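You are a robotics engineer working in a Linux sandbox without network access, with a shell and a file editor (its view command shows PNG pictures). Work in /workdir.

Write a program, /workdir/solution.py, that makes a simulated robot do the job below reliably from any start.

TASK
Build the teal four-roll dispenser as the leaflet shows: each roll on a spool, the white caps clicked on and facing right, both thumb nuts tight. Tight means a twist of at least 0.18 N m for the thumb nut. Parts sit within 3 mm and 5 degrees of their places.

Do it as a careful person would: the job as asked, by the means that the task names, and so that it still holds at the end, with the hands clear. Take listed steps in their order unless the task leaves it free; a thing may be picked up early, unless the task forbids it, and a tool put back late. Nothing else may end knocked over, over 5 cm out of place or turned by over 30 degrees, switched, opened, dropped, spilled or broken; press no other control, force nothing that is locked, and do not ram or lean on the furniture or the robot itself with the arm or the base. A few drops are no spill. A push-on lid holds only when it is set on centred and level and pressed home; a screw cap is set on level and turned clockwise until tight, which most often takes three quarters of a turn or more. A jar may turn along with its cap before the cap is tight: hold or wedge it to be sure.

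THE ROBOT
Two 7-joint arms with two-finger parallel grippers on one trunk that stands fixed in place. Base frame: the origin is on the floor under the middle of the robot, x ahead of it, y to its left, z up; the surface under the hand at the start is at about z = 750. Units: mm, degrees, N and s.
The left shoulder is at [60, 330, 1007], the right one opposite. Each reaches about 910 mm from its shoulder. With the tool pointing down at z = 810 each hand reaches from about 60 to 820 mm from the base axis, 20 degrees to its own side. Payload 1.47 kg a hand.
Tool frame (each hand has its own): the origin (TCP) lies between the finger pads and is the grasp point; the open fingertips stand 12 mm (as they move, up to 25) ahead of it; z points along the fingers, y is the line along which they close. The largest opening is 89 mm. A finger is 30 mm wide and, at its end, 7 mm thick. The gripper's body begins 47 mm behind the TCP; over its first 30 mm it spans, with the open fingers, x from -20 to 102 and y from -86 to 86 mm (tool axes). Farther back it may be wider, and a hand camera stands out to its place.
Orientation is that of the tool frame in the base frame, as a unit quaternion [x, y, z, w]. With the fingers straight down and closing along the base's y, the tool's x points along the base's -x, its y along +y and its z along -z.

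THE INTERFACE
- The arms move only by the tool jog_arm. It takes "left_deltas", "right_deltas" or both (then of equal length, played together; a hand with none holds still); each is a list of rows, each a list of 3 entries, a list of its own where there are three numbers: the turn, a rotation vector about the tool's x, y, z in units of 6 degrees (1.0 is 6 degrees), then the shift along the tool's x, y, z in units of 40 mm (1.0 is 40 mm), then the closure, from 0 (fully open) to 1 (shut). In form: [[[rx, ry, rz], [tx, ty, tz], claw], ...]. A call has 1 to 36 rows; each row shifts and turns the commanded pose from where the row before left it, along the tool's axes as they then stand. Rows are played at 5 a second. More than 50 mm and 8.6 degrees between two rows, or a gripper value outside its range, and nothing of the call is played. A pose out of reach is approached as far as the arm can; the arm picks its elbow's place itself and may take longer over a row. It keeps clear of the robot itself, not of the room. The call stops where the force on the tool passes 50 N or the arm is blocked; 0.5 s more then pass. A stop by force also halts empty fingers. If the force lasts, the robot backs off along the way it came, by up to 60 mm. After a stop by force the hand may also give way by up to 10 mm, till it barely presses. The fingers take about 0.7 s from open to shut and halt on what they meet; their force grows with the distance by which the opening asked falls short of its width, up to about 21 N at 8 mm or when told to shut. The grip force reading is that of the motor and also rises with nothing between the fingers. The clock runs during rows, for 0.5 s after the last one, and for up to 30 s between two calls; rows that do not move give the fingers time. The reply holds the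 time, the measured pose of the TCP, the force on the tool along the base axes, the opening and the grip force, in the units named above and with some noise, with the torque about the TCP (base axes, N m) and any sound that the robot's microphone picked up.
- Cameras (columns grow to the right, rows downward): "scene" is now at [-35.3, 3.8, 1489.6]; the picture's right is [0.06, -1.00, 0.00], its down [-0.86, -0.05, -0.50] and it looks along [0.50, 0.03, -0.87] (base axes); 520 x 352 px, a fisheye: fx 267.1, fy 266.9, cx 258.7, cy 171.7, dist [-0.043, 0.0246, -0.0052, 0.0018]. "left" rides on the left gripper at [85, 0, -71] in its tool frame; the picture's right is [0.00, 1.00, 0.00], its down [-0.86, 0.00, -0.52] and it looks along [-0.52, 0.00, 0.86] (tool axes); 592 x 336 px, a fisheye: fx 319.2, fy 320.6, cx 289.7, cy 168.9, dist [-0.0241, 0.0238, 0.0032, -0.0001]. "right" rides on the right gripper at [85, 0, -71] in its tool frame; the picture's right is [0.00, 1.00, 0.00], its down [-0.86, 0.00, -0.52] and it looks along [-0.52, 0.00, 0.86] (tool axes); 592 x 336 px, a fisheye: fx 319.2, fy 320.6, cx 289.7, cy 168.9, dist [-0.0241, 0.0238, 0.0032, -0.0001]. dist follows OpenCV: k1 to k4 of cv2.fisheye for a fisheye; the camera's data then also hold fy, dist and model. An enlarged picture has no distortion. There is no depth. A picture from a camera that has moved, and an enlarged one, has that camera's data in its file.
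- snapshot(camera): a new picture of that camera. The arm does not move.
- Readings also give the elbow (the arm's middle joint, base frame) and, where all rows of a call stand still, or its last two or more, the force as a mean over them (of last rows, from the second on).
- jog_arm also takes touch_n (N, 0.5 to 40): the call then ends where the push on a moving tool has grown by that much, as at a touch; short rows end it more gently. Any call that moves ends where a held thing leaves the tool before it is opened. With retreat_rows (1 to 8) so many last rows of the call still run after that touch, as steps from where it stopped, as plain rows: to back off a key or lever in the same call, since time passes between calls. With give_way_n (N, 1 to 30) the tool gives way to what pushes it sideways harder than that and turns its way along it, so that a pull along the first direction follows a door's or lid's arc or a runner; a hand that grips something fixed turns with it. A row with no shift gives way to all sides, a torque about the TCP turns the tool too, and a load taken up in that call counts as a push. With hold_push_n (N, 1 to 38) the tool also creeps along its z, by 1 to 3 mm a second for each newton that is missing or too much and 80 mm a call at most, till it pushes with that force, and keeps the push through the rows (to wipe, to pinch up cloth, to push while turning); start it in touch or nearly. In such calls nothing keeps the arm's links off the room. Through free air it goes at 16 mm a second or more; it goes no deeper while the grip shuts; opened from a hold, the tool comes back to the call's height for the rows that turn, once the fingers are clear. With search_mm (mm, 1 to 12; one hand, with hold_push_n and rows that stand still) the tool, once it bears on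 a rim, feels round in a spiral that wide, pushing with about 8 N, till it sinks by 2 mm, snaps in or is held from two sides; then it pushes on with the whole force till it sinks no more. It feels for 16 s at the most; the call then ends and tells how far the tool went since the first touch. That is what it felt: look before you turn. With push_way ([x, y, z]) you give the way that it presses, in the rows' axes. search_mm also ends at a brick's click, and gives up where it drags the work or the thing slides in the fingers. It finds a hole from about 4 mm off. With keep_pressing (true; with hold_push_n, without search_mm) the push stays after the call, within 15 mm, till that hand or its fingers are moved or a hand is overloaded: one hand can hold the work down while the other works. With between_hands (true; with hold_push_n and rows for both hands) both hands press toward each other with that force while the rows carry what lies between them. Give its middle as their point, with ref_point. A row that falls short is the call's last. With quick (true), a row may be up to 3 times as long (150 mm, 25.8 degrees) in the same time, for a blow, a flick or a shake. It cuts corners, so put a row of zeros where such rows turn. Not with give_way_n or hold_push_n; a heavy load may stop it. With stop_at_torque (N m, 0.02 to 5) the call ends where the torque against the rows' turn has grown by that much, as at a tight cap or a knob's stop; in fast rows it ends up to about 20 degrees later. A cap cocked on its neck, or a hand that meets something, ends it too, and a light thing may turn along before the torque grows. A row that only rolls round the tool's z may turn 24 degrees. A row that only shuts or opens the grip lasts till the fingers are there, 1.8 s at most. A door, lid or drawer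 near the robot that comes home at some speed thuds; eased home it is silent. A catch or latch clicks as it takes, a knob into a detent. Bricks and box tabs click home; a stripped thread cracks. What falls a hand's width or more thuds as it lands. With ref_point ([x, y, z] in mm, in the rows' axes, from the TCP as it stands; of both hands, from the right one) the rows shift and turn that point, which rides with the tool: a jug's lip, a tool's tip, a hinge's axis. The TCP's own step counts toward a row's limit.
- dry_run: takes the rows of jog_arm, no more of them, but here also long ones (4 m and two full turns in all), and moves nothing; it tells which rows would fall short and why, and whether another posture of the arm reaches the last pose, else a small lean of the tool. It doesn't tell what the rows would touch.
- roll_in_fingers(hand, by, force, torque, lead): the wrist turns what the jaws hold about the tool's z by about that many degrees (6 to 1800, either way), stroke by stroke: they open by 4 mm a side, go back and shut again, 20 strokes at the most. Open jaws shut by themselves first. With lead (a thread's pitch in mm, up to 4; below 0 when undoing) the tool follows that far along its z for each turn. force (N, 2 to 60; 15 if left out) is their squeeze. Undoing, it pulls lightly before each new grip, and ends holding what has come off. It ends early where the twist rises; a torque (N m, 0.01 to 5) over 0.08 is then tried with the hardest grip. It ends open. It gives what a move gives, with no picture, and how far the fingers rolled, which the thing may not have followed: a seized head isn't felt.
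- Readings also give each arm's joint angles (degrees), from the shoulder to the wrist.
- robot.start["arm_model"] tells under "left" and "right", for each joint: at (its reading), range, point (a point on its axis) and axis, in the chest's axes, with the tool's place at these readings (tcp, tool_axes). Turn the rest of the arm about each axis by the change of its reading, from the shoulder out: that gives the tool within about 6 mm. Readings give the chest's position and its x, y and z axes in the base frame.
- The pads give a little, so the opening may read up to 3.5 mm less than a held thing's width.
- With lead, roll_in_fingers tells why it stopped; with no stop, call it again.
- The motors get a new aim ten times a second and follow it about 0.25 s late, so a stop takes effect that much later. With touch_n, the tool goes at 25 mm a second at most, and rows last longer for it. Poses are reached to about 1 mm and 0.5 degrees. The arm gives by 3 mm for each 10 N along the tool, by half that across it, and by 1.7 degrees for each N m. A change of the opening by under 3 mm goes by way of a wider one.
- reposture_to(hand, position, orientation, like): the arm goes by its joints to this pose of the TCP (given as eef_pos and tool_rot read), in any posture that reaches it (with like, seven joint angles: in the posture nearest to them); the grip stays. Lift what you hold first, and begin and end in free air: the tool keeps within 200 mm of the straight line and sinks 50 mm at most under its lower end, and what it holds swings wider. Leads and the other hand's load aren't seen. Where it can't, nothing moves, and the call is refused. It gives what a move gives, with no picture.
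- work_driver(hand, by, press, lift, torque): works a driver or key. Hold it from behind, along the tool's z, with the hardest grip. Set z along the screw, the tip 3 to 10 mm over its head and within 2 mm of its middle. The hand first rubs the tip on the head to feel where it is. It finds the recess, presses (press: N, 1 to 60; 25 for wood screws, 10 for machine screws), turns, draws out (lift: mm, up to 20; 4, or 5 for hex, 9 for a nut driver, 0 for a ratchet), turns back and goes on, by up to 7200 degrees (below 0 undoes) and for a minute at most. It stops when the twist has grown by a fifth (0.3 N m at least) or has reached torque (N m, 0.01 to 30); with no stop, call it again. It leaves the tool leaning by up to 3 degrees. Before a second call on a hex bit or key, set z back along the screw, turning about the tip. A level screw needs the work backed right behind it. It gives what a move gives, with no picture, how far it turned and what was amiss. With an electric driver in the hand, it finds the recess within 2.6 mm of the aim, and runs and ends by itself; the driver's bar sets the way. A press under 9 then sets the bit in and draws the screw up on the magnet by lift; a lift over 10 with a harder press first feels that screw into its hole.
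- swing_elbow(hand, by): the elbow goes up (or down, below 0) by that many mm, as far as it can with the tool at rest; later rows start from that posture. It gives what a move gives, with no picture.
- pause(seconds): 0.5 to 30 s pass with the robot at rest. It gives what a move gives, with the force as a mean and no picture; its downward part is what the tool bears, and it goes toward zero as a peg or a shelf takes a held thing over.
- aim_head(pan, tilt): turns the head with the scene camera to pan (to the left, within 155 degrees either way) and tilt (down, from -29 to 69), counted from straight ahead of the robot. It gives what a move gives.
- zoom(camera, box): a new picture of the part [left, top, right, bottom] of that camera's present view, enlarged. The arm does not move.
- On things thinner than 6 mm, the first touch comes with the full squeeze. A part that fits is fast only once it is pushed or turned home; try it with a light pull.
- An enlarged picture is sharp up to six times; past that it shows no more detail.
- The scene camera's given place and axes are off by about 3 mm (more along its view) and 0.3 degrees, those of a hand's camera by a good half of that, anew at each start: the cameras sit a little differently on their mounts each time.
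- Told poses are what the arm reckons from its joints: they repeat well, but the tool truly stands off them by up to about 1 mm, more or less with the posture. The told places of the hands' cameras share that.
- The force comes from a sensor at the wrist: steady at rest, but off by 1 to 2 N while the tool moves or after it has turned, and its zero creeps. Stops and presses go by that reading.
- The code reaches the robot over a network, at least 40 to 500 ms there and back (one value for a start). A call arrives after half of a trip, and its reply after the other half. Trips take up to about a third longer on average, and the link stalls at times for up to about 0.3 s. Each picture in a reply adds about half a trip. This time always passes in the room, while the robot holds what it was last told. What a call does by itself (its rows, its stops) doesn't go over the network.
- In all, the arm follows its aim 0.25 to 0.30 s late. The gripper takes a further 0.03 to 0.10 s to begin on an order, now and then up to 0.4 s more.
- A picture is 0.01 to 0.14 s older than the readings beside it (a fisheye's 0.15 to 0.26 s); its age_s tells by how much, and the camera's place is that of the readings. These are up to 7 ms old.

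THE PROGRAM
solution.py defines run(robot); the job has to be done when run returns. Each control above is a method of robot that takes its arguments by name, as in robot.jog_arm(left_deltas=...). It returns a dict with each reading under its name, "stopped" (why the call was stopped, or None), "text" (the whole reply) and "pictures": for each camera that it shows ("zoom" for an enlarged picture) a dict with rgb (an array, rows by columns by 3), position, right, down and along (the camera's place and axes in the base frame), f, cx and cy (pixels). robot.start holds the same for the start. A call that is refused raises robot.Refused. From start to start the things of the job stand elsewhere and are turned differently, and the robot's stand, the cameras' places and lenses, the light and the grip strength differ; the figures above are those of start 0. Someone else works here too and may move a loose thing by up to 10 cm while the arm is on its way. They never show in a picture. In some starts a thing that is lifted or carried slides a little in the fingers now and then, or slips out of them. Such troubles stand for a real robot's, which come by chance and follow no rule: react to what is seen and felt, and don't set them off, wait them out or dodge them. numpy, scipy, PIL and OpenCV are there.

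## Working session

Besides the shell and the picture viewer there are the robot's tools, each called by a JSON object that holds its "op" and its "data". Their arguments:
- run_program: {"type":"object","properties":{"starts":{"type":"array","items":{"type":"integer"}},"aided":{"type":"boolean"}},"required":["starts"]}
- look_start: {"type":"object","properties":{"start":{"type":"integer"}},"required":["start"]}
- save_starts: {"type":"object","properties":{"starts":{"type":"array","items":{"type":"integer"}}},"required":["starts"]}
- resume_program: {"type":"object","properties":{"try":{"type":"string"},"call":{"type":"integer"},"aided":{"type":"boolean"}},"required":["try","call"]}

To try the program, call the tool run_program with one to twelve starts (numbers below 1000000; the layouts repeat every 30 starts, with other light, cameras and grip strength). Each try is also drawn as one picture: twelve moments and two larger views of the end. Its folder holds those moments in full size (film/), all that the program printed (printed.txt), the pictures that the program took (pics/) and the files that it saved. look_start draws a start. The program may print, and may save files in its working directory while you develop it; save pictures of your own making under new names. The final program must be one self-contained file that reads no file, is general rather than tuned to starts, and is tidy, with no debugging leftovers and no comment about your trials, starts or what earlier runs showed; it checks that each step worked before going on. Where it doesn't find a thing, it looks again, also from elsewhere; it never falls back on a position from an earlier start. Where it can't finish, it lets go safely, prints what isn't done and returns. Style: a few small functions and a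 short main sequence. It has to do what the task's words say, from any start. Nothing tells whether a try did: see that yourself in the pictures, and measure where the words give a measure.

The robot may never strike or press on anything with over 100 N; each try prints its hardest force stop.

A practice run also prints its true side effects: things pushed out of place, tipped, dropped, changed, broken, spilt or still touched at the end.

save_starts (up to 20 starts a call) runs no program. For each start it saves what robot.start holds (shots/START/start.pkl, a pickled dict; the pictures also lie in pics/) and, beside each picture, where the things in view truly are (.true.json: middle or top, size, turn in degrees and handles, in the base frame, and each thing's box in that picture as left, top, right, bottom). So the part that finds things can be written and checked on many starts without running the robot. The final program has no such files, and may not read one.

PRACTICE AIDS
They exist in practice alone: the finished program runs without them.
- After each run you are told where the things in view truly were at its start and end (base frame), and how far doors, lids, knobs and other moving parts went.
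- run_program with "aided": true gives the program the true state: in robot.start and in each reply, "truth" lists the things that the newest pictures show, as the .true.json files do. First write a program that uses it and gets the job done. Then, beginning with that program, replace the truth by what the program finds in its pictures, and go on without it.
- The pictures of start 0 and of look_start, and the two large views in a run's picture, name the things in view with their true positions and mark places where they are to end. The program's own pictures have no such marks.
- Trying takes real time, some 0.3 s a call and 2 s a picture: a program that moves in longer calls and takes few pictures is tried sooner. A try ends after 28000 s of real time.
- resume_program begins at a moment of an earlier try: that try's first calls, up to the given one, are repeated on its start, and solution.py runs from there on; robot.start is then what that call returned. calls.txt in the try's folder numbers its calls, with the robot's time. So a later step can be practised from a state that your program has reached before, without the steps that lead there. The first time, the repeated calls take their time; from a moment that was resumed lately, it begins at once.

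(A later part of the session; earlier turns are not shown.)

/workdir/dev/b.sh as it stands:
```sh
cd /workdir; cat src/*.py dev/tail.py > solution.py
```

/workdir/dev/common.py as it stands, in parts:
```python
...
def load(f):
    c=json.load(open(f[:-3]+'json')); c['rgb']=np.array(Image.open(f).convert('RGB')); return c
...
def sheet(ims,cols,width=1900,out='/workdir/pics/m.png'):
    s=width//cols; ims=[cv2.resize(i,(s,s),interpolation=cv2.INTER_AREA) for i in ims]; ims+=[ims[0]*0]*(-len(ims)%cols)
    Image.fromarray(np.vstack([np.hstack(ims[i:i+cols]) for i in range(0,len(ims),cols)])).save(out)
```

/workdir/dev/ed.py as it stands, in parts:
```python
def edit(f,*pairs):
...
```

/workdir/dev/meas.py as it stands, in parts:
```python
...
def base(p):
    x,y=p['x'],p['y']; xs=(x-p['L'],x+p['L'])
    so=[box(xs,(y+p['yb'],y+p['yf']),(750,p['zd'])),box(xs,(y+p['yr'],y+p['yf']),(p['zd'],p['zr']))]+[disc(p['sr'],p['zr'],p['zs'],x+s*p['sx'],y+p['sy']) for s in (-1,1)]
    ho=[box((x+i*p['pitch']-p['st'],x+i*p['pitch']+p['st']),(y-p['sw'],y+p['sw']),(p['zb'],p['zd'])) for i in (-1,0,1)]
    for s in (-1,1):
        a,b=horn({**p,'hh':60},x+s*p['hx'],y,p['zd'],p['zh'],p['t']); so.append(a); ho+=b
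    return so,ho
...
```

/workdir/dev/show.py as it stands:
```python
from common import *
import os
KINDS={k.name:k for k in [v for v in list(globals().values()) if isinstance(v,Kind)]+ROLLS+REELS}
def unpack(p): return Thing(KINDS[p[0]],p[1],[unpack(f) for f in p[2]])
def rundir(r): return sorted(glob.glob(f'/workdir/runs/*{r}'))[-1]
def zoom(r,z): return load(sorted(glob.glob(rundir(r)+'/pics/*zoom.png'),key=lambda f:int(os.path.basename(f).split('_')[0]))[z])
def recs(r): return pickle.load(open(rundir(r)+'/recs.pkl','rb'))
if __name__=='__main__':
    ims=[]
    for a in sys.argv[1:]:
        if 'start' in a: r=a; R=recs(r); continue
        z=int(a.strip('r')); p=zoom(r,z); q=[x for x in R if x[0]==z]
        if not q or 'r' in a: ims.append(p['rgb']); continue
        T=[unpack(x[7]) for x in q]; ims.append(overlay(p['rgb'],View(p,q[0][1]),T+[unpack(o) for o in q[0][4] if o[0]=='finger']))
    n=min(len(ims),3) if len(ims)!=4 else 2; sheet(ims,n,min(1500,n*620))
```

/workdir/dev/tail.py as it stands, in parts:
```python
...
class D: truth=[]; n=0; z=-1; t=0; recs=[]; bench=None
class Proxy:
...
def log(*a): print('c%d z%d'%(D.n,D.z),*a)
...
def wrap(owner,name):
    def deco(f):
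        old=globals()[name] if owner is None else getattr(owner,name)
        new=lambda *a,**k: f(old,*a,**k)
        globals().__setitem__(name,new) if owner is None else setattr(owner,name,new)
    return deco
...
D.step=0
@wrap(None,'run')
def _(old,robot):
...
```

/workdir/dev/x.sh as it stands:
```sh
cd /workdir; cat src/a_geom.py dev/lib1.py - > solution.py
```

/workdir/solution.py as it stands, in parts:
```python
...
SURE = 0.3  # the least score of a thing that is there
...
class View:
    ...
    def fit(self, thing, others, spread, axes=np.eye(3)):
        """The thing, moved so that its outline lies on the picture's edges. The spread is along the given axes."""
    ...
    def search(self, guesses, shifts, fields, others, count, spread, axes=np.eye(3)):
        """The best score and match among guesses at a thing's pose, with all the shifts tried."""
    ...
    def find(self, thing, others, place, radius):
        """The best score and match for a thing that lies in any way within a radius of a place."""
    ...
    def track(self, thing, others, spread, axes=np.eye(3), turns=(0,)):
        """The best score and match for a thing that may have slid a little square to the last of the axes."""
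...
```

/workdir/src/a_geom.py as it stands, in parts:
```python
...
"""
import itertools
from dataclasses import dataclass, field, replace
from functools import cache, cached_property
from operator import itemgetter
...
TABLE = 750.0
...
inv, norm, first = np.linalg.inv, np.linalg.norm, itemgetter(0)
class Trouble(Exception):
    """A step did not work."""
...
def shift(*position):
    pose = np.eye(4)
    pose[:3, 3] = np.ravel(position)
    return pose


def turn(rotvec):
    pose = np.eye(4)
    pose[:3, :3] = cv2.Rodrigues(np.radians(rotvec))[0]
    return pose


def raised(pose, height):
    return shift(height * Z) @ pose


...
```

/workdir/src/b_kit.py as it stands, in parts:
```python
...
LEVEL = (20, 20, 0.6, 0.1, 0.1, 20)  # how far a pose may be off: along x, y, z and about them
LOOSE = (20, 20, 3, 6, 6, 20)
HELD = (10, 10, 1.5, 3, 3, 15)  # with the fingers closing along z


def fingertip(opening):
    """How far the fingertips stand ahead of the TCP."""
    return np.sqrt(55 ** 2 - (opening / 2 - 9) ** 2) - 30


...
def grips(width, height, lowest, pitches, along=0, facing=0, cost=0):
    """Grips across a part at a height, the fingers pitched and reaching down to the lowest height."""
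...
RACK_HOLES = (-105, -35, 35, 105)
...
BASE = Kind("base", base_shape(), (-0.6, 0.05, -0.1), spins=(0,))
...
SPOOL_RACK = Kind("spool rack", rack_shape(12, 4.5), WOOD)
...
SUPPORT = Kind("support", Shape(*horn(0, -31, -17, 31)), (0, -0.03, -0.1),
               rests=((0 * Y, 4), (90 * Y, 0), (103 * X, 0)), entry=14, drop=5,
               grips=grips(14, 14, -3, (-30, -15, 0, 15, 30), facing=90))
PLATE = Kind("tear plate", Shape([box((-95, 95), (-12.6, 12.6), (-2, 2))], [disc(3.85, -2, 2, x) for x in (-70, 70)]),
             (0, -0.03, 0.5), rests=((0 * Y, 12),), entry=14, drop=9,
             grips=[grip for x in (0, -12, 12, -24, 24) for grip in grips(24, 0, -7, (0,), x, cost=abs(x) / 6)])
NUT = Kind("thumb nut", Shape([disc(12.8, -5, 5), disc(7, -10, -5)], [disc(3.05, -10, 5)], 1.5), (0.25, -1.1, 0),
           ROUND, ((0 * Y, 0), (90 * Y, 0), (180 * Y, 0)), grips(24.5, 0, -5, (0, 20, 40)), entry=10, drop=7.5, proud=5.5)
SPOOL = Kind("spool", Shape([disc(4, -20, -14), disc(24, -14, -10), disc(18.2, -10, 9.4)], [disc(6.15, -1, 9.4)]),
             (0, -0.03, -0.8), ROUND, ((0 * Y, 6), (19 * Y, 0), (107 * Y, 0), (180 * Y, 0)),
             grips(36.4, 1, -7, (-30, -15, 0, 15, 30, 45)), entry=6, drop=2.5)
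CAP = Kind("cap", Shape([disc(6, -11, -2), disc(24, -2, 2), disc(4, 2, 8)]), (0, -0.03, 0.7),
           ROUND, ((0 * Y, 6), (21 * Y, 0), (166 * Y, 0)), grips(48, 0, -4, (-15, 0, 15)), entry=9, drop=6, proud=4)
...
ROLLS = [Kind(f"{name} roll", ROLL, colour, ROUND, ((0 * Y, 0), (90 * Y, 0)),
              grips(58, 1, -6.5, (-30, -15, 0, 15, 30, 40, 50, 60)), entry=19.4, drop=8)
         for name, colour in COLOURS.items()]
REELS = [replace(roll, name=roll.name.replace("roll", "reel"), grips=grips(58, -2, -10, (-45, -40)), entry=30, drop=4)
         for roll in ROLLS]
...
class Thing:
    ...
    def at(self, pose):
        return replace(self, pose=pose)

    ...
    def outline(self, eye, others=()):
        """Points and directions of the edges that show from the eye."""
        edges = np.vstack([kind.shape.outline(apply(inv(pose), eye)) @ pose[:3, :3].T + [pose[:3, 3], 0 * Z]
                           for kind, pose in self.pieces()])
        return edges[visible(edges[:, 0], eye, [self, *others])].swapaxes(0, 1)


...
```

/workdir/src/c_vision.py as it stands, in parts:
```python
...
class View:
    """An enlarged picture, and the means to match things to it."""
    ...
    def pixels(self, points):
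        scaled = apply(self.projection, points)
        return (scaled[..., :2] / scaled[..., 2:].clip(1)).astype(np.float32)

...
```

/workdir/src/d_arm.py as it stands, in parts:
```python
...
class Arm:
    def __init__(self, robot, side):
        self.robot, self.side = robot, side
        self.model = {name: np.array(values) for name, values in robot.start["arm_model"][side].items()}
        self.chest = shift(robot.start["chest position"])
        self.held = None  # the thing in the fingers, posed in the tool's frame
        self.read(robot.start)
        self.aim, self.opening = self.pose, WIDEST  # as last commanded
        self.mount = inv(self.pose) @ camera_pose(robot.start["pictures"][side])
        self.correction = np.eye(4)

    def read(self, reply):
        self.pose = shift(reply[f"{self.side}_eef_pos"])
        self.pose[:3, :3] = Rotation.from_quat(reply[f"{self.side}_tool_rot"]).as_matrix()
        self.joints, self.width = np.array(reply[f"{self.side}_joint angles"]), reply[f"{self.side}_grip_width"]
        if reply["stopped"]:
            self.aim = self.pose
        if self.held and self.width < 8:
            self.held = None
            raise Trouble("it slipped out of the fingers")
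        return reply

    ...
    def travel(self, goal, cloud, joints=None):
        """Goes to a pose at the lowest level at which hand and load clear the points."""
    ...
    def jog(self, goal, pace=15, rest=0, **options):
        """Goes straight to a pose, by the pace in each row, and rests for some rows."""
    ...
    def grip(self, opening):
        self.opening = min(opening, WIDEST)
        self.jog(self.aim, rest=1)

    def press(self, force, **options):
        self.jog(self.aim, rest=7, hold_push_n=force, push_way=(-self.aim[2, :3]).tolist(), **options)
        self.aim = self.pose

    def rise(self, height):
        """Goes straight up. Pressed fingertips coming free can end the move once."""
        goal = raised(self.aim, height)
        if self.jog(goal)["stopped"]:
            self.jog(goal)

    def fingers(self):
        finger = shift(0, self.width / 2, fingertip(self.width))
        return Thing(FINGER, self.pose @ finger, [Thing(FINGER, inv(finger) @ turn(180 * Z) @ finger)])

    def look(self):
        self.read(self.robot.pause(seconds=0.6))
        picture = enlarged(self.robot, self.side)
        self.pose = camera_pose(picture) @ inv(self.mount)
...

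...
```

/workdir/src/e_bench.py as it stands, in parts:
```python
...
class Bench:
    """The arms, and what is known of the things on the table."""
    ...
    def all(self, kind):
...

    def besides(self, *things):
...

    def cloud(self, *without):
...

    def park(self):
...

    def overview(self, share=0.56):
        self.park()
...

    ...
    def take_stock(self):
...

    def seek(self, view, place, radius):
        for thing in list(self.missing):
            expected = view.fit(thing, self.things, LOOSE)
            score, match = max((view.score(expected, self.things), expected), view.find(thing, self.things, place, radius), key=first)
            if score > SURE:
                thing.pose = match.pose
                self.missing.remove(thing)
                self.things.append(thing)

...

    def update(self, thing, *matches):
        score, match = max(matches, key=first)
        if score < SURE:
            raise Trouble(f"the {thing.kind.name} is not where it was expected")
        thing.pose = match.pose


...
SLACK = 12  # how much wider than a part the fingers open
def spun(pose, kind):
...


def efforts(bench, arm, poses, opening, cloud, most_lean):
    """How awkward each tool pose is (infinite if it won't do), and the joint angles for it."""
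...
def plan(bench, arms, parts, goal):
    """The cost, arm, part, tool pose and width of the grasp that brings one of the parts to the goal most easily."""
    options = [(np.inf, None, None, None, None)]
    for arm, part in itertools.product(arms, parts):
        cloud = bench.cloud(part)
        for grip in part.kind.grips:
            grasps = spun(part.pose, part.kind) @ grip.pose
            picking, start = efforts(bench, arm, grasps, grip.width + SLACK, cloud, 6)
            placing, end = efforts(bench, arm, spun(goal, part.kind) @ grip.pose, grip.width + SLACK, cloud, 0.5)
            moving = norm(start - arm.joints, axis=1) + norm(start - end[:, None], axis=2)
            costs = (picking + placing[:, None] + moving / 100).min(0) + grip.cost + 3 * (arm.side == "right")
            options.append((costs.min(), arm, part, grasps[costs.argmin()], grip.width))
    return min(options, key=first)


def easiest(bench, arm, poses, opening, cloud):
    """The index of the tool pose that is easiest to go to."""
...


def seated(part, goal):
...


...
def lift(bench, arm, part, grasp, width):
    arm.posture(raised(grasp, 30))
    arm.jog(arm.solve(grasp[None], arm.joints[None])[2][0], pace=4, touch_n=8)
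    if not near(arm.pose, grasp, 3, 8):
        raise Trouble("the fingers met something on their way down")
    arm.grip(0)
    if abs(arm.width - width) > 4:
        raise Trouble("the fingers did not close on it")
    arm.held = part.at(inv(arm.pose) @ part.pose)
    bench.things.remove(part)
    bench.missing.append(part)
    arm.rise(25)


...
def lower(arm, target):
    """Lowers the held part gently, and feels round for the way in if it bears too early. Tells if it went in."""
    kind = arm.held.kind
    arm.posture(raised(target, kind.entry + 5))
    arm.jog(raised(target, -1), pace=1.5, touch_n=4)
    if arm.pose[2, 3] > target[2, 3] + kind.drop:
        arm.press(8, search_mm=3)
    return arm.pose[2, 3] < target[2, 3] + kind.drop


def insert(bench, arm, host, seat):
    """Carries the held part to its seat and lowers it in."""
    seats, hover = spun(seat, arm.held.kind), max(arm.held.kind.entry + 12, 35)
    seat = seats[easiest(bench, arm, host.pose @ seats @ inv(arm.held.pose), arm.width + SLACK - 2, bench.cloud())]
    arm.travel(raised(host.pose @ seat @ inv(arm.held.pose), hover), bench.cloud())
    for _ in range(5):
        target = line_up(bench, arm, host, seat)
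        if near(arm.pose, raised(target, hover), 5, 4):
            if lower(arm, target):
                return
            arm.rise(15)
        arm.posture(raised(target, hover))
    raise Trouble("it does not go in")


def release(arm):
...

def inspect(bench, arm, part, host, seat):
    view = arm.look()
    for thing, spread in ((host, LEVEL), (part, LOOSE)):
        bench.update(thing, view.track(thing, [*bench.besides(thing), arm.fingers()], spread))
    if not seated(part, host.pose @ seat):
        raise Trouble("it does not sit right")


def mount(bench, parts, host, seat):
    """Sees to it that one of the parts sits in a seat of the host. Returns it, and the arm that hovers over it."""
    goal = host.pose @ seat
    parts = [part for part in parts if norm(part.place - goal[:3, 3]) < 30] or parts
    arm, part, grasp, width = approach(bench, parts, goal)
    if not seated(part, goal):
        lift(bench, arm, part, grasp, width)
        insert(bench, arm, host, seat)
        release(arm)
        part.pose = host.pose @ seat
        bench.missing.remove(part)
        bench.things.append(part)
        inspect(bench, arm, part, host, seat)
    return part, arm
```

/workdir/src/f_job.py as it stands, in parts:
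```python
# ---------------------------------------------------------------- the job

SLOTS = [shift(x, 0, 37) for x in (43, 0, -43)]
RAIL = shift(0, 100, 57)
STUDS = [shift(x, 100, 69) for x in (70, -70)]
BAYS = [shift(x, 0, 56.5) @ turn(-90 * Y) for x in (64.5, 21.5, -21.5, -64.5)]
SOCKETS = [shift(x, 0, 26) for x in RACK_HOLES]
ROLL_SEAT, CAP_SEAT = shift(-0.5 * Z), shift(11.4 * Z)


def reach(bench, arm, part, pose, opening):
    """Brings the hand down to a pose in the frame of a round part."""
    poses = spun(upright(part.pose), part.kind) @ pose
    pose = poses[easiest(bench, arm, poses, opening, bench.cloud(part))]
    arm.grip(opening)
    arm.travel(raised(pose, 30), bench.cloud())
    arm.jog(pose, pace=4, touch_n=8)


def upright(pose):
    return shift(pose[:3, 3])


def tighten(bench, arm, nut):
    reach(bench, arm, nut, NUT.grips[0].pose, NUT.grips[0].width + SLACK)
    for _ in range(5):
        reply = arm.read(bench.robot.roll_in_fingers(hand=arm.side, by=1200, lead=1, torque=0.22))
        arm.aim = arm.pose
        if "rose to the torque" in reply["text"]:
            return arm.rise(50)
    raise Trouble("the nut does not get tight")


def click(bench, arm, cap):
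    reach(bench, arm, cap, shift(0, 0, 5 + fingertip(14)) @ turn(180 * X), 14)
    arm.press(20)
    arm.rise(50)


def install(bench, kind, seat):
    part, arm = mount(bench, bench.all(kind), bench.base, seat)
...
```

{"op": "resume_program", "data": {"try": "025_start0", "call": 45}}

```text
start 0: the program ran to its end; ended at 129 s after 34 calls; force stops 0; side effects: disp frame1 is still touched; picture: runs/026_start0/film.png
truly, at the start (base frame, mm): reel support middle [762.0, -122.0, 785.0], turned 180.0 degrees; reel support middle [720.0, -122.0, 785.0], turned 180.0 degrees; reel support middle [678.0, -122.0, 785.0], turned 180.0 degrees; tape spool middle [640.0, 133.0, 771.0], turned 180.0 degrees; orange tape roll middle [708.0, -33.0, 759.0], turned 180.0 degrees; tape spool middle [570.0, 133.0, 771.0], turned -180.0 degrees; green tape roll middle [298.0, 154.0, 759.0], turned -84.0 degrees; tape spool middle [497.0, 165.0, 765.0], turned 69.0 degrees; cream tape roll middle [817.0, 111.0, 759.0], turned -124.0 degrees; tape spool middle [430.0, 133.0, 771.0], turned -180.0 degrees; blue tape roll middle [794.0, -39.0, 759.0], turned -103.0 degrees; tear plate middle [533.0, 59.0, 764.0], turned 172.0 degrees; spool cap middle [323.0, 43.0, 765.0], turned -180.0 degrees; spool cap middle [323.0, -27.0, 765.0], turned 180.0 degrees; spool cap middle [323.0, -97.0, 765.0], turned 180.0 degrees; spool cap middle [299.0, -162.0, 761.0], turned -174.0 degrees
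truly, at the end (base frame, mm): reel support middle [762.0, -122.0, 785.0], turned 180.0 degrees; reel support middle [578.0, -108.0, 811.0], turned 180.0 degrees; reel support middle [678.0, -122.0, 785.0], turned 180.0 degrees; tape spool middle [640.0, 133.0, 771.0], turned 180.0 degrees; orange tape roll middle [708.0, -33.0, 759.0], turned 180.0 degrees; tape spool middle [570.0, 133.0, 771.0], turned -180.0 degrees; green tape roll middle [298.0, 154.0, 759.0], turned -84.0 degrees; tape spool middle [497.0, 165.0, 765.0], turned 69.0 degrees; cream tape roll middle [817.0, 111.0, 759.0], turned -124.0 degrees; tape spool middle [430.0, 133.0, 771.0], turned -180.0 degrees; blue tape roll middle [794.0, -39.0, 759.0], turned -103.0 degrees; tear plate middle [533.0, 59.0, 764.0], turned 172.0 degrees; spool cap middle [323.0, 43.0, 765.0], turned -180.0 degrees; spool cap middle [323.0, -27.0, 765.0], turned 180.0 degrees; spool cap middle [323.0, -97.0, 765.0], turned 180.0 degrees; spool cap middle [299.0, -162.0, 761.0], turned -174.0 degrees
y as much as was asked
P 0 0 top [-0.4  0.2 18.7  0.2  0.1  0.4] end [ 0.3  0.1 11.6 -0.2  0.2 -0.2] foot [ 0.1 -0.  11.6]
c6 z-1    jog_ touch_n=4 [ 578.8 -108.1  821.4] F [ 0.3 -0.3 -0.2] w 14.0 row 7: the force on the tool changed by as much as was asked
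P -0.5 0 top [-0.2  0.2 18.9 -0.2  0.1 -0.1] end [ 0.   0.2 11.4 -0.2  0.1 -0.1] foot [-0.1 -0.  11.4]
c9 z-1    jog_ touch_n=4 [ 578.8 -108.8  821.2] F [-0.2 -0.7  0.6] w 14.0 row 9: the force on the tool changed by as much as was asked
P -1 0 top [-1.1  0.2 19.3 -0.1  0.1 -0.1] end [ 0.  -0.5 11.2 -0.2  0.1 -0.1] foot [-0.1 -0.7 11.2]
c12 z-1    jog_ touch_n=4 [ 578.  -109.5  820.9] F [-0.2 -1.   0.2] w 14.0 row 9: the force on the tool changed by as much as was asked
P -1.5 0 top [-1.7 -0.2 18.6 -0.2  0.1 -0.1] end [-0.8 -1.2 10.9 -0.2  0.1 -0.2] foot [-0.9 -1.4 10.9]
c15 z-1    jog_ touch_n=4 [ 577.6 -109.   821. ] F [ 1.3 -0.4 -0.3] w 14.0 row 9: the force on the tool changed by as much as was asked
P -2 0 top [-2.3 -0.1 18.9 -0.1  0.1 -0.2] end [-1.2 -0.7 11.  -0.1 -0.2 -0.2] foot [-1.  -0.8 11. ]
c18 z-1    jog_ touch_n=4 [ 579.9 -108.3  823.2] F [-0.1  0.   0.5] w 14.0 row 7: the force on the tool changed by as much as was asked
P 0.5 0 top [ 0.7 -0.1 19.5 -0.1 -0.1 -0.2] end [ 1.1  0.  13.2 -0.1 -0.1 -0.2] foot [ 1.2 -0.1 13.2]
c21 z-1    jog_ touch_n=4 [ 580.3 -107.8  822.9] F [0.2 0.1 0.2] w 14.0 row 8: the force on the tool changed by as much as was asked
P 1 0 top [ 0.5  0.3 19.2 -0.1 -0.1 -0.2] end [ 1.5  0.5 12.9 -0.1 -0.2 -0.2] foot [ 1.7  0.4 12.9]
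c24 z-1    jog_ touch_n=4 [ 578.5 -108.5  821.4] F [-0.1 -0.6  0.5] w 14.0 row 8: the force on the tool changed by as much as was asked
P -1 0.6 top [-0.6  0.  19.6 -0.1 -0.1 -0.2] end [-0.3 -0.2 11.4 -0.1 -0.1 -0.1] foot [-0.2 -0.3 11.4]
c27 z-1    jog_ touch_n=4 [ 578.6 -109.8  820.5] F [ 0.3 -0.5 -0.1] w 14.0 row 9: the force on the tool changed by as much as was asked
P -1 -0.6 top [-0.9 -0.5 19.  -0.1 -0.1 -0.1] end [-0.2 -1.5 10.5 -0.1 -0.1 -0.1] foot [-0.1 -1.6 10.5]
c30 z-1    jog_ touch_n=4 [ 579.  -108.   821.8] F [ 0.1 -0.5 -0.1] w 14.0 row 8: the force on the tool changed by as much as was asked
P 0 0.6 top [ 0.1  0.4 19.  -0.1 -0.2 -0.1] end [ 0.2  0.3 11.8 -0.1 -0.1 -0.1] foot [ 0.3  0.2 11.8]
c33 z-1    jog_ touch_n=4 [ 578.5 -109.5  820.7] F [-0.3 -0.8  0.3] w 14.0 row 9: the force on the tool changed by as much as was asked
P 0 -0.6 top [ 0.2 -0.5 18.9 -0.1 -0.2 -0.1] end [-0.3 -1.2 10.7 -0.1 -0.1 -0.1] foot [-0.2 -1.3 10.7]
```

```bash
cd /workdir && cat > dev/crop.py <<'E'
from show import *
# crop.py RUN z[:name] ... : raw and overlay crops round a fitted thing
ims=[];raw=[]
for a in sys.argv[1:]:
    if 'start' in a: r=a; R=recs(r); continue
    z,_,nm=a.partition(':'); z=int(z); p=zoom(r,z); q=[x for x in R if x[0]==z and nm in x[3][0]]; x=max(q,key=lambda x:x[6]); t=unpack(x[7]); v=View(p,x[1])
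    u=v.pixels(t.cloud()); c=(u.min(0)+u.max(0))/2; h=(u.max(0)-u.min(0)).max()*.6; s=310/h
    M=np.array([[s,0,310-s*c[0]],[0,s,310-s*c[1]]]); im=cv2.warpAffine(p['rgb'],M,(620,620),flags=cv2.INTER_CUBIC); im=np.uint8(255*(im/255)**.7); raw.append(im.copy())
    for w in v.pixels(t.outline(v.eye,[unpack(o) for o in x[4]])[0]): cv2.circle(im,tuple(((w@M[:,:2].T+M[:,2])*16).astype(int).tolist()),14,(255,0,0),-1,cv2.LINE_AA,4)
    ims.append(im)
sheet(raw+ims if len(ims)<4 else ims,len(ims) if 1<len(ims)<4 else 2 if len(ims) in(1,4) else 3,1200)
E
python dev/crop.py 025_start0 8:support 9:support 10:support
```

```text
(no output)
```

View /workdir/pics/m.png

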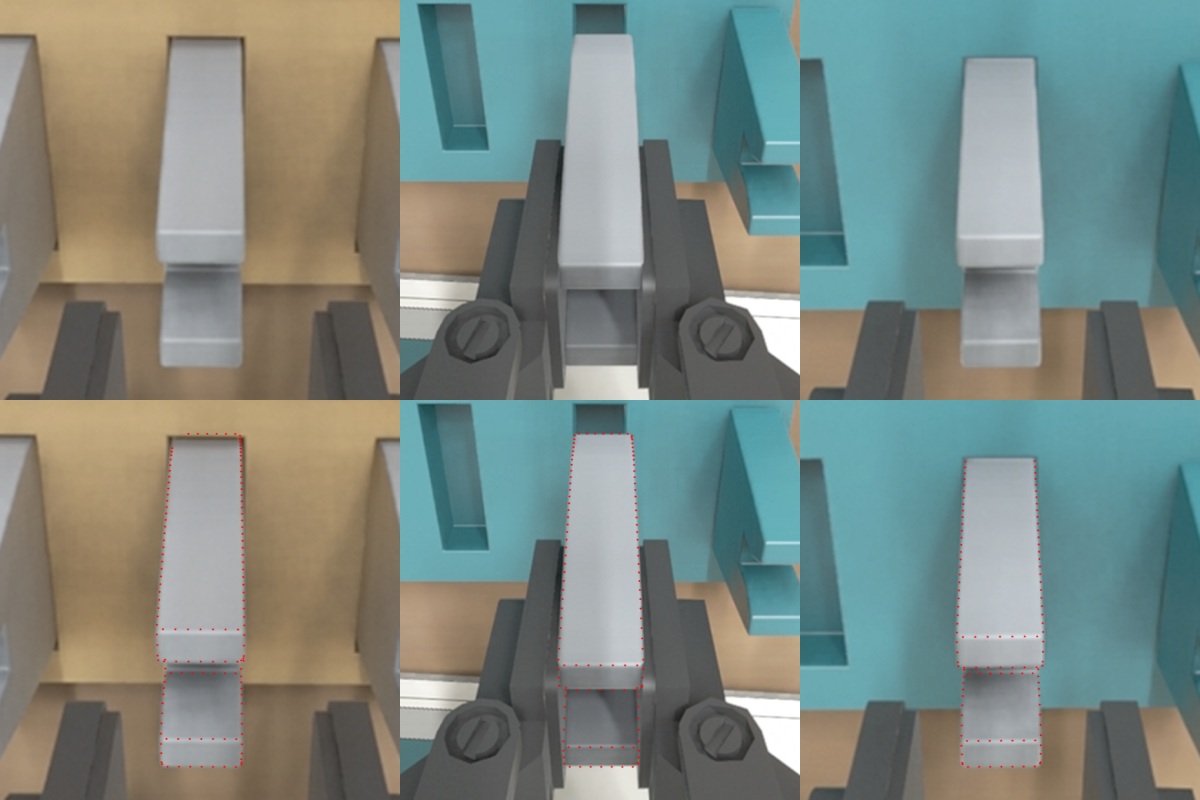

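```bash
cd /workdir && python - <<'E'
import sys; sys.path.insert(0,'dev')
from ed import edit
edit('src/d_arm.py',
'''        self.held = None  # the thing in the fingers, posed in the tool's frame
''','''        self.held = None  # the thing in the fingers, posed in the tool's frame
        self.picked_at = None
        self.snaps = 0  # how many it has heard
''',
'''        if reply["stopped"]:
            self.aim = self.pose
        if self.held''','''        self.snaps += bool(re.search("heard.*snap", reply["text"]))
        if reply["stopped"]:
            self.aim = self.pose
        if self.held''')
edit('src/a_geom.py','import itertools\n','import itertools\nimport re\n')
edit('src/e_bench.py',
('    def seek(self','    def update('),'''    def lose(self, thing):
        self.things.remove(thing)
        self.missing.append(thing)

    def regain(self, thing, pose):
        thing.pose = pose
        self.missing.remove(thing)
        self.things.append(thing)

    def seek(self, view, place, radius):
        for thing in list(self.missing):
            expected = view.fit(thing, self.things, thing.kind.spread)
            score, match = max((view.score(expected, self.things), expected),
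                               view.find(thing, self.things, place, radius), key=first)
            if score > SURE:
                self.regain(thing, match.pose)

    def survey(self):
        """Checks that each loose thing is where it was last seen, and seeks those that are not."""
        view = self.overview()
        for thing in [thing for thing in self.things if thing.kind.grips or thing is self.base]:
            others = self.besides(thing)
            if view.score(view.fit(thing, others, STILL), others) < SURE:
                self.lose(thing)
        self.seek(view, self.base.place, 420)

''',
'''placing, end = efforts(bench, arm, spun(goal, part.kind) @ grip.pose, grip.width + SLACK, cloud, 0.5)''','''placing, end = efforts(bench, arm, goals @ grip.pose, grip.width + SLACK, cloud, 0.5)''',
'''        cloud = bench.cloud(part)
        for grip''','''        cloud, goals = bench.cloud(part), spun(raised(goal, part.kind.proud), part.kind)
        for grip''',
'''    arm.held = part.at(inv(arm.pose) @ part.pose)
    bench.things.remove(part)
    bench.missing.append(part)
''','''    arm.held, arm.picked_at = part.at(inv(arm.pose) @ part.pose), arm.pose
    bench.lose(part)
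''',
'''    if arm.pose[2, 3] > target[2, 3] + kind.drop:
        arm.press(8, search_mm=3)
''','''    for options in ({}, {"search_mm": 3}):
        if arm.pose[2, 3] > target[2, 3] + kind.drop:
            arm.press(8, **options)
''',
'''    seat = seats[easiest(bench, arm, host.pose @ seats @ inv(arm.held.pose), arm.width + SLACK - 2, bench.cloud())]
''','''    poses = raised(host.pose, arm.held.kind.proud) @ seats @ inv(arm.held.pose)
    seat = seats[easiest(bench, arm, poses, arm.width + SLACK - 2, bench.cloud())]
''',
('def inspect(','def mount('),'''def inspect(bench, arm, part, host, seat):
    view = arm.look()
    bench.update(host, view.track(host, [*bench.besides(host), arm.fingers()], LEVEL), (0.5, host))
    bench.update(part, view.track(part, [*bench.besides(part), arm.fingers()], LOOSE))
    if not seated(part, host.pose @ seat):
        raise Trouble("it does not sit right")


''',
'''        part.pose = host.pose @ seat
        bench.missing.remove(part)
        bench.things.append(part)
''','''        bench.regain(part, host.pose @ seat)
''')
edit('src/b_kit.py','LOOSE = (20, 20, 3, 6, 6, 20)\n','LOOSE = (20, 20, 3, 6, 6, 20)\nSTILL = (1, 1, 1, 1, 1, 1)\n')
open('src/f_job.py','w').write('''

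# ---------------------------------------------------------------- the job

TRIES = 3
SLOTS = [shift(x, 0, 37) for x in (43, 0, -43)]  # seats in the base's frame
RAIL = shift(0, 100, 57)
STUDS = [shift(x, 100, 69) for x in (70, -70)]
BAYS = [shift(x, 0, 56.5) @ turn(-90 * Y) for x in (64.5, 21.5, -21.5, -64.5)]  # left to right, seen from the rail
SOCKETS = [shift(x, 0, 26) for x in RACK_HOLES]  # in the spool rack's frame
HUB, BORE = shift(-0.5 * Z), shift(11.4 * Z)  # of roll and cap, in the spool's frame


def reach(bench, arm, part, pose, opening):
    """Brings the hand down to a pose given in the frame of an upright round part."""
    poses = spun(shift(part.place), part.kind) @ pose
    pose = poses[easiest(bench, arm, poses, opening, bench.cloud(part))]
    arm.grip(opening)
    arm.travel(raised(pose, 30), bench.cloud())
    arm.jog(pose, pace=4, touch_n=8)


def tighten(bench, arm, nut):
    reach(bench, arm, nut, NUT.grips[0].pose, NUT.grips[0].width + SLACK)
    for _ in range(5):
        reply = arm.read(bench.robot.roll_in_fingers(hand=arm.side, by=1200, lead=1, torque=0.22))
        arm.aim = arm.pose
        if "rose to the torque" in reply["text"]:
            return arm.rise(50)
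    raise Trouble("it does not get tight")


def install(bench, kind, seat):
    part, arm = mount(bench, bench.all(kind), bench.base, seat)
    if kind is NUT:
        tighten(bench, arm, part)
        part.pose = bench.base.pose @ seat
        inspect(bench, arm, part, bench.base, seat)
    bench.things.remove(part)
    bench.base.fittings.append(part.at(seat))


def rack_spools(bench, kind):
    """Stands each spool that lies about in a free hole of the rack."""
    for spool in bench.all(kind):
        free = [socket for socket in SOCKETS
                if not any(seated(other, bench.rack.pose @ socket) for other in bench.all(kind) if other is not spool)]
        socket = min(free, key=lambda socket: norm((bench.rack.pose @ socket)[:3, 3] - spool.place))
        if not seated(spool, bench.rack.pose @ socket):
            mount(bench, [spool], bench.rack, socket)


def load_spool(bench, kind, reel, bay):
    """Puts a roll on the spool from which the finished reel is easiest to take to its bay."""
    def awkwardness(spool):
        if any(norm(roll.place - spool.place) < 30 for roll in bench.all(kind)):
            return 0
        bench.lose(spool)
        cost = plan(bench, bench.arms, [Thing(reel, spool.pose @ HUB)], bench.base.pose @ bay)[0]
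        bench.regain(spool, spool.pose)
        return cost

    spool = min(bench.all(SPOOL), key=awkwardness)
    roll, _ = mount(bench, bench.all(kind), spool, HUB)
    bench.things.remove(roll)
    spool.fittings.append(roll.at(HUB))


def close_spool(bench, kind, reel):
    """Clicks a cap onto the loaded spool, which makes it a reel."""
    spool, = (spool for spool in bench.all(SPOOL) if spool.fittings)
    cap, arm = mount(bench, bench.all(kind), spool, BORE)
    reach(bench, arm, cap, shift((5 + fingertip(14)) * Z) @ turn(180 * X), 14)
    arm.press(20)
    arm.rise(50)
    inspect(bench, arm, cap, spool, BORE)
    pieces = [Thing(SPOOL, inv(HUB)), Thing(CAP, inv(HUB) @ BORE)]
    bench.things = bench.besides(spool, cap) + [Thing(reel, spool.pose @ HUB, pieces)]


def let_go(bench):
    for arm in bench.arms:
        if arm.held:
            arm.travel(raised(arm.picked_at, 25), bench.cloud())
            arm.jog(arm.picked_at, pace=4, touch_n=4)
        if arm.pose[2, 3] < TABLE + 150:
            release(arm)


def attempt(bench, step, *arguments):
    for _ in range(TRIES):
        try:
            bench.survey()
            return step(bench, *arguments)
        except (Trouble, bench.robot.Refused) as trouble:
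            print(f"{arguments[0].name}: {trouble}")
            let_go(bench)
    raise Trouble("gave up")


def leaflet():
    """The steps, in the leaflet's order."""
    steps = [(install, SUPPORT, slot) for slot in SLOTS] + [(install, PLATE, RAIL)]
    steps += [(install, NUT, stud) for stud in STUDS]
    for roll, reel, bay in zip(ROLLS, REELS, BAYS):
        steps += [(rack_spools, SPOOL), (load_spool, roll, reel, bay), (close_spool, CAP, reel), (install, reel, bay)]
    return steps


def run(robot):
    bench = Bench(robot)
    bench.take_stock()
    for step in leaflet():
        attempt(bench, *step)
    bench.park()
''')
edit('src/f_job.py',('def rack_spools','def load_spool'),'''def rack_spools(bench, kind):
    """Stands each spool that lies about in the nearest free hole of the rack."""
    spools = bench.all(kind)
    for k, spool in enumerate(spools):
        gaps = norm([(bench.rack.pose @ SOCKETS)[:, :3, 3] - other.place for other in spools], axis=2)
        if gaps[k].min() > 6:
            mount(bench, [spool], bench.rack, SOCKETS[np.where(gaps.min(0) > 6, gaps[k], np.inf).argmin()])


''')
# resume support for the dev harness
edit('dev/tail.py',("@wrap(None,'run')",None),'''RESUME=None; SKIP=(); STOP=99
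def unpack(p):
    K={k.name:k for k in [v for v in list(globals().values()) if isinstance(v,Kind)]+ROLLS+REELS}
    return Thing(K[p[0]],p[1],[unpack(f) for f in p[2]])
@wrap(None,'leaflet')
def _(old): return [s for s in old() if s[1].name not in SKIP][D.step:STOP]
@wrap(Bench,'take_stock')
def _(old,b):
    if not RESUME: return old(b)
    S=D.S; b.things=[unpack(p) for p in S['things']]; b.missing=[unpack(p) for p in S['missing']]; vars(b).update(S['b'])
    b.base=b.all(BASE)[0]; b.rack=b.all(SPOOL_RACK)[0]; r=b.robot.pause(seconds=0.5)
    for a,c in zip(b.arms,S['arms']): a.correction=c; a.read(r); a.aim=a.pose; a.opening=min(a.width,89)
@wrap(None,'run')
def _(old,robot):
    r=Proxy(robot)
    if RESUME:
        d='/workdir/runs/'+RESUME[0]; D.S=pickle.load(open(d+'/state%d.pkl'%RESUME[1],'rb')); D.step=D.S['step']
        try: r.start=pickle.load(open(d+'/start.pkl','rb'))
        except OSError: r.start=pickle.load(open('/workdir/shots/0/start.pkl','rb'))
    pickle.dump(r.start,open('start.pkl','wb'))
    try: old(r)
    except Exception: traceback.print_exc(-3,file=sys.stdout)
    pickle.dump(D.recs,open('recs.pkl','wb')); log('END t=%.0f cpu=%.0f'%(D.t,time.process_time())); print(' '*2400+'.')
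''')
open('dev/b.sh','w').write('cd /workdir; cat src/*.py dev/tail.py > solution.py; echo "$1" >> solution.py; python -m pyflakes solution.py 2>/dev/null | grep -v redefin | head; python -m py_compile solution.py\n')
E
sh dev/b.sh "RESUME=('025_start0',142); SKIP=('thumb nut',); STOP=12"
```

```text
(no output)
```

{"op": "resume_program", "data": {"try": "025_start0", "call": 142, "aided": true}}

```text
start 0: the program ran to its end; ended at 653 s after 257 calls; force stops 0; side effects: none; picture: runs/027_start0/film.png
truly, at the start (base frame, mm): reel support middle [762.0, -122.0, 785.0], turned 180.0 degrees; reel support middle [720.0, -122.0, 785.0], turned 180.0 degrees; reel support middle [678.0, -122.0, 785.0], turned 180.0 degrees; tape spool middle [640.0, 133.0, 771.0], turned 180.0 degrees; orange tape roll middle [708.0, -33.0, 759.0], turned 180.0 degrees; tape spool middle [570.0, 133.0, 771.0], turned -180.0 degrees; green tape roll middle [298.0, 154.0, 759.0], turned -84.0 degrees; tape spool middle [497.0, 165.0, 765.0], turned 69.0 degrees; cream tape roll middle [817.0, 111.0, 759.0], turned -124.0 degrees; tape spool middle [430.0, 133.0, 771.0], turned -180.0 degrees; blue tape roll middle [794.0, -39.0, 759.0], turned -103.0 degrees; tear plate middle [533.0, 59.0, 764.0], turned 172.0 degrees; spool cap middle [323.0, 43.0, 765.0], turned -180.0 degrees; spool cap middle [323.0, -27.0, 765.0], turned 180.0 degrees; spool cap middle [323.0, -97.0, 765.0], turned 180.0 degrees; spool cap middle [299.0, -162.0, 761.0], turned -174.0 degrees
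truly, at the end (base frame, mm): reel support middle [490.0, -109.0, 787.0], turned -179.0 degrees; reel support middle [576.0, -107.0, 787.0], turned -179.0 degrees; reel support middle [532.0, -108.0, 787.0], turned -179.0 degrees; tape spool middle [602.0, -107.0, 806.0], turned 91.0 degrees; orange tape roll middle [598.0, -108.0, 805.0], turned 91.0 degrees; tape spool middle [559.0, -108.0, 806.0], turned 91.0 degrees; green tape roll middle [554.0, -108.0, 805.0], turned -89.0 degrees; tape spool middle [499.0, 132.0, 771.0], turned 65.0 degrees; cream tape roll middle [817.0, 111.0, 759.0], turned -124.0 degrees; tape spool middle [430.0, 133.0, 771.0], turned -180.0 degrees; blue tape roll middle [794.0, -39.0, 759.0], turned -103.0 degrees; tear plate middle [530.0, -8.0, 807.0], turned -179.0 degrees; spool cap middle [543.0, -108.0, 806.0], turned 91.0 degrees; spool cap middle [587.0, -107.0, 806.0], turned -88.0 degrees; spool cap middle [323.0, -97.0, 765.0], turned 180.0 degrees; spool cap middle [299.0, -162.0, 761.0], turned -174.0 degrees
.7 -109.5  806.5] t90.4 moved [-0.3 -0.8 -0.8] ERR [ 0.7 -1.5  1.5] t90
c257 z37 END t=653 cpu=47
                                                                                                                                                                                                                                                                                                                                                                                                                                                                                                                                                                                                                                                                                                                                                                                                                                                                                                                                                                                                                                                                                                                                                                                                                                                                         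                                                                                                                                                                                                                                                                                                                                                                                                                                                                                                                                                                                                                                                                                                                                                                                                                                                                                                                                                                                                                                                                                                                                                                                                                       .
```

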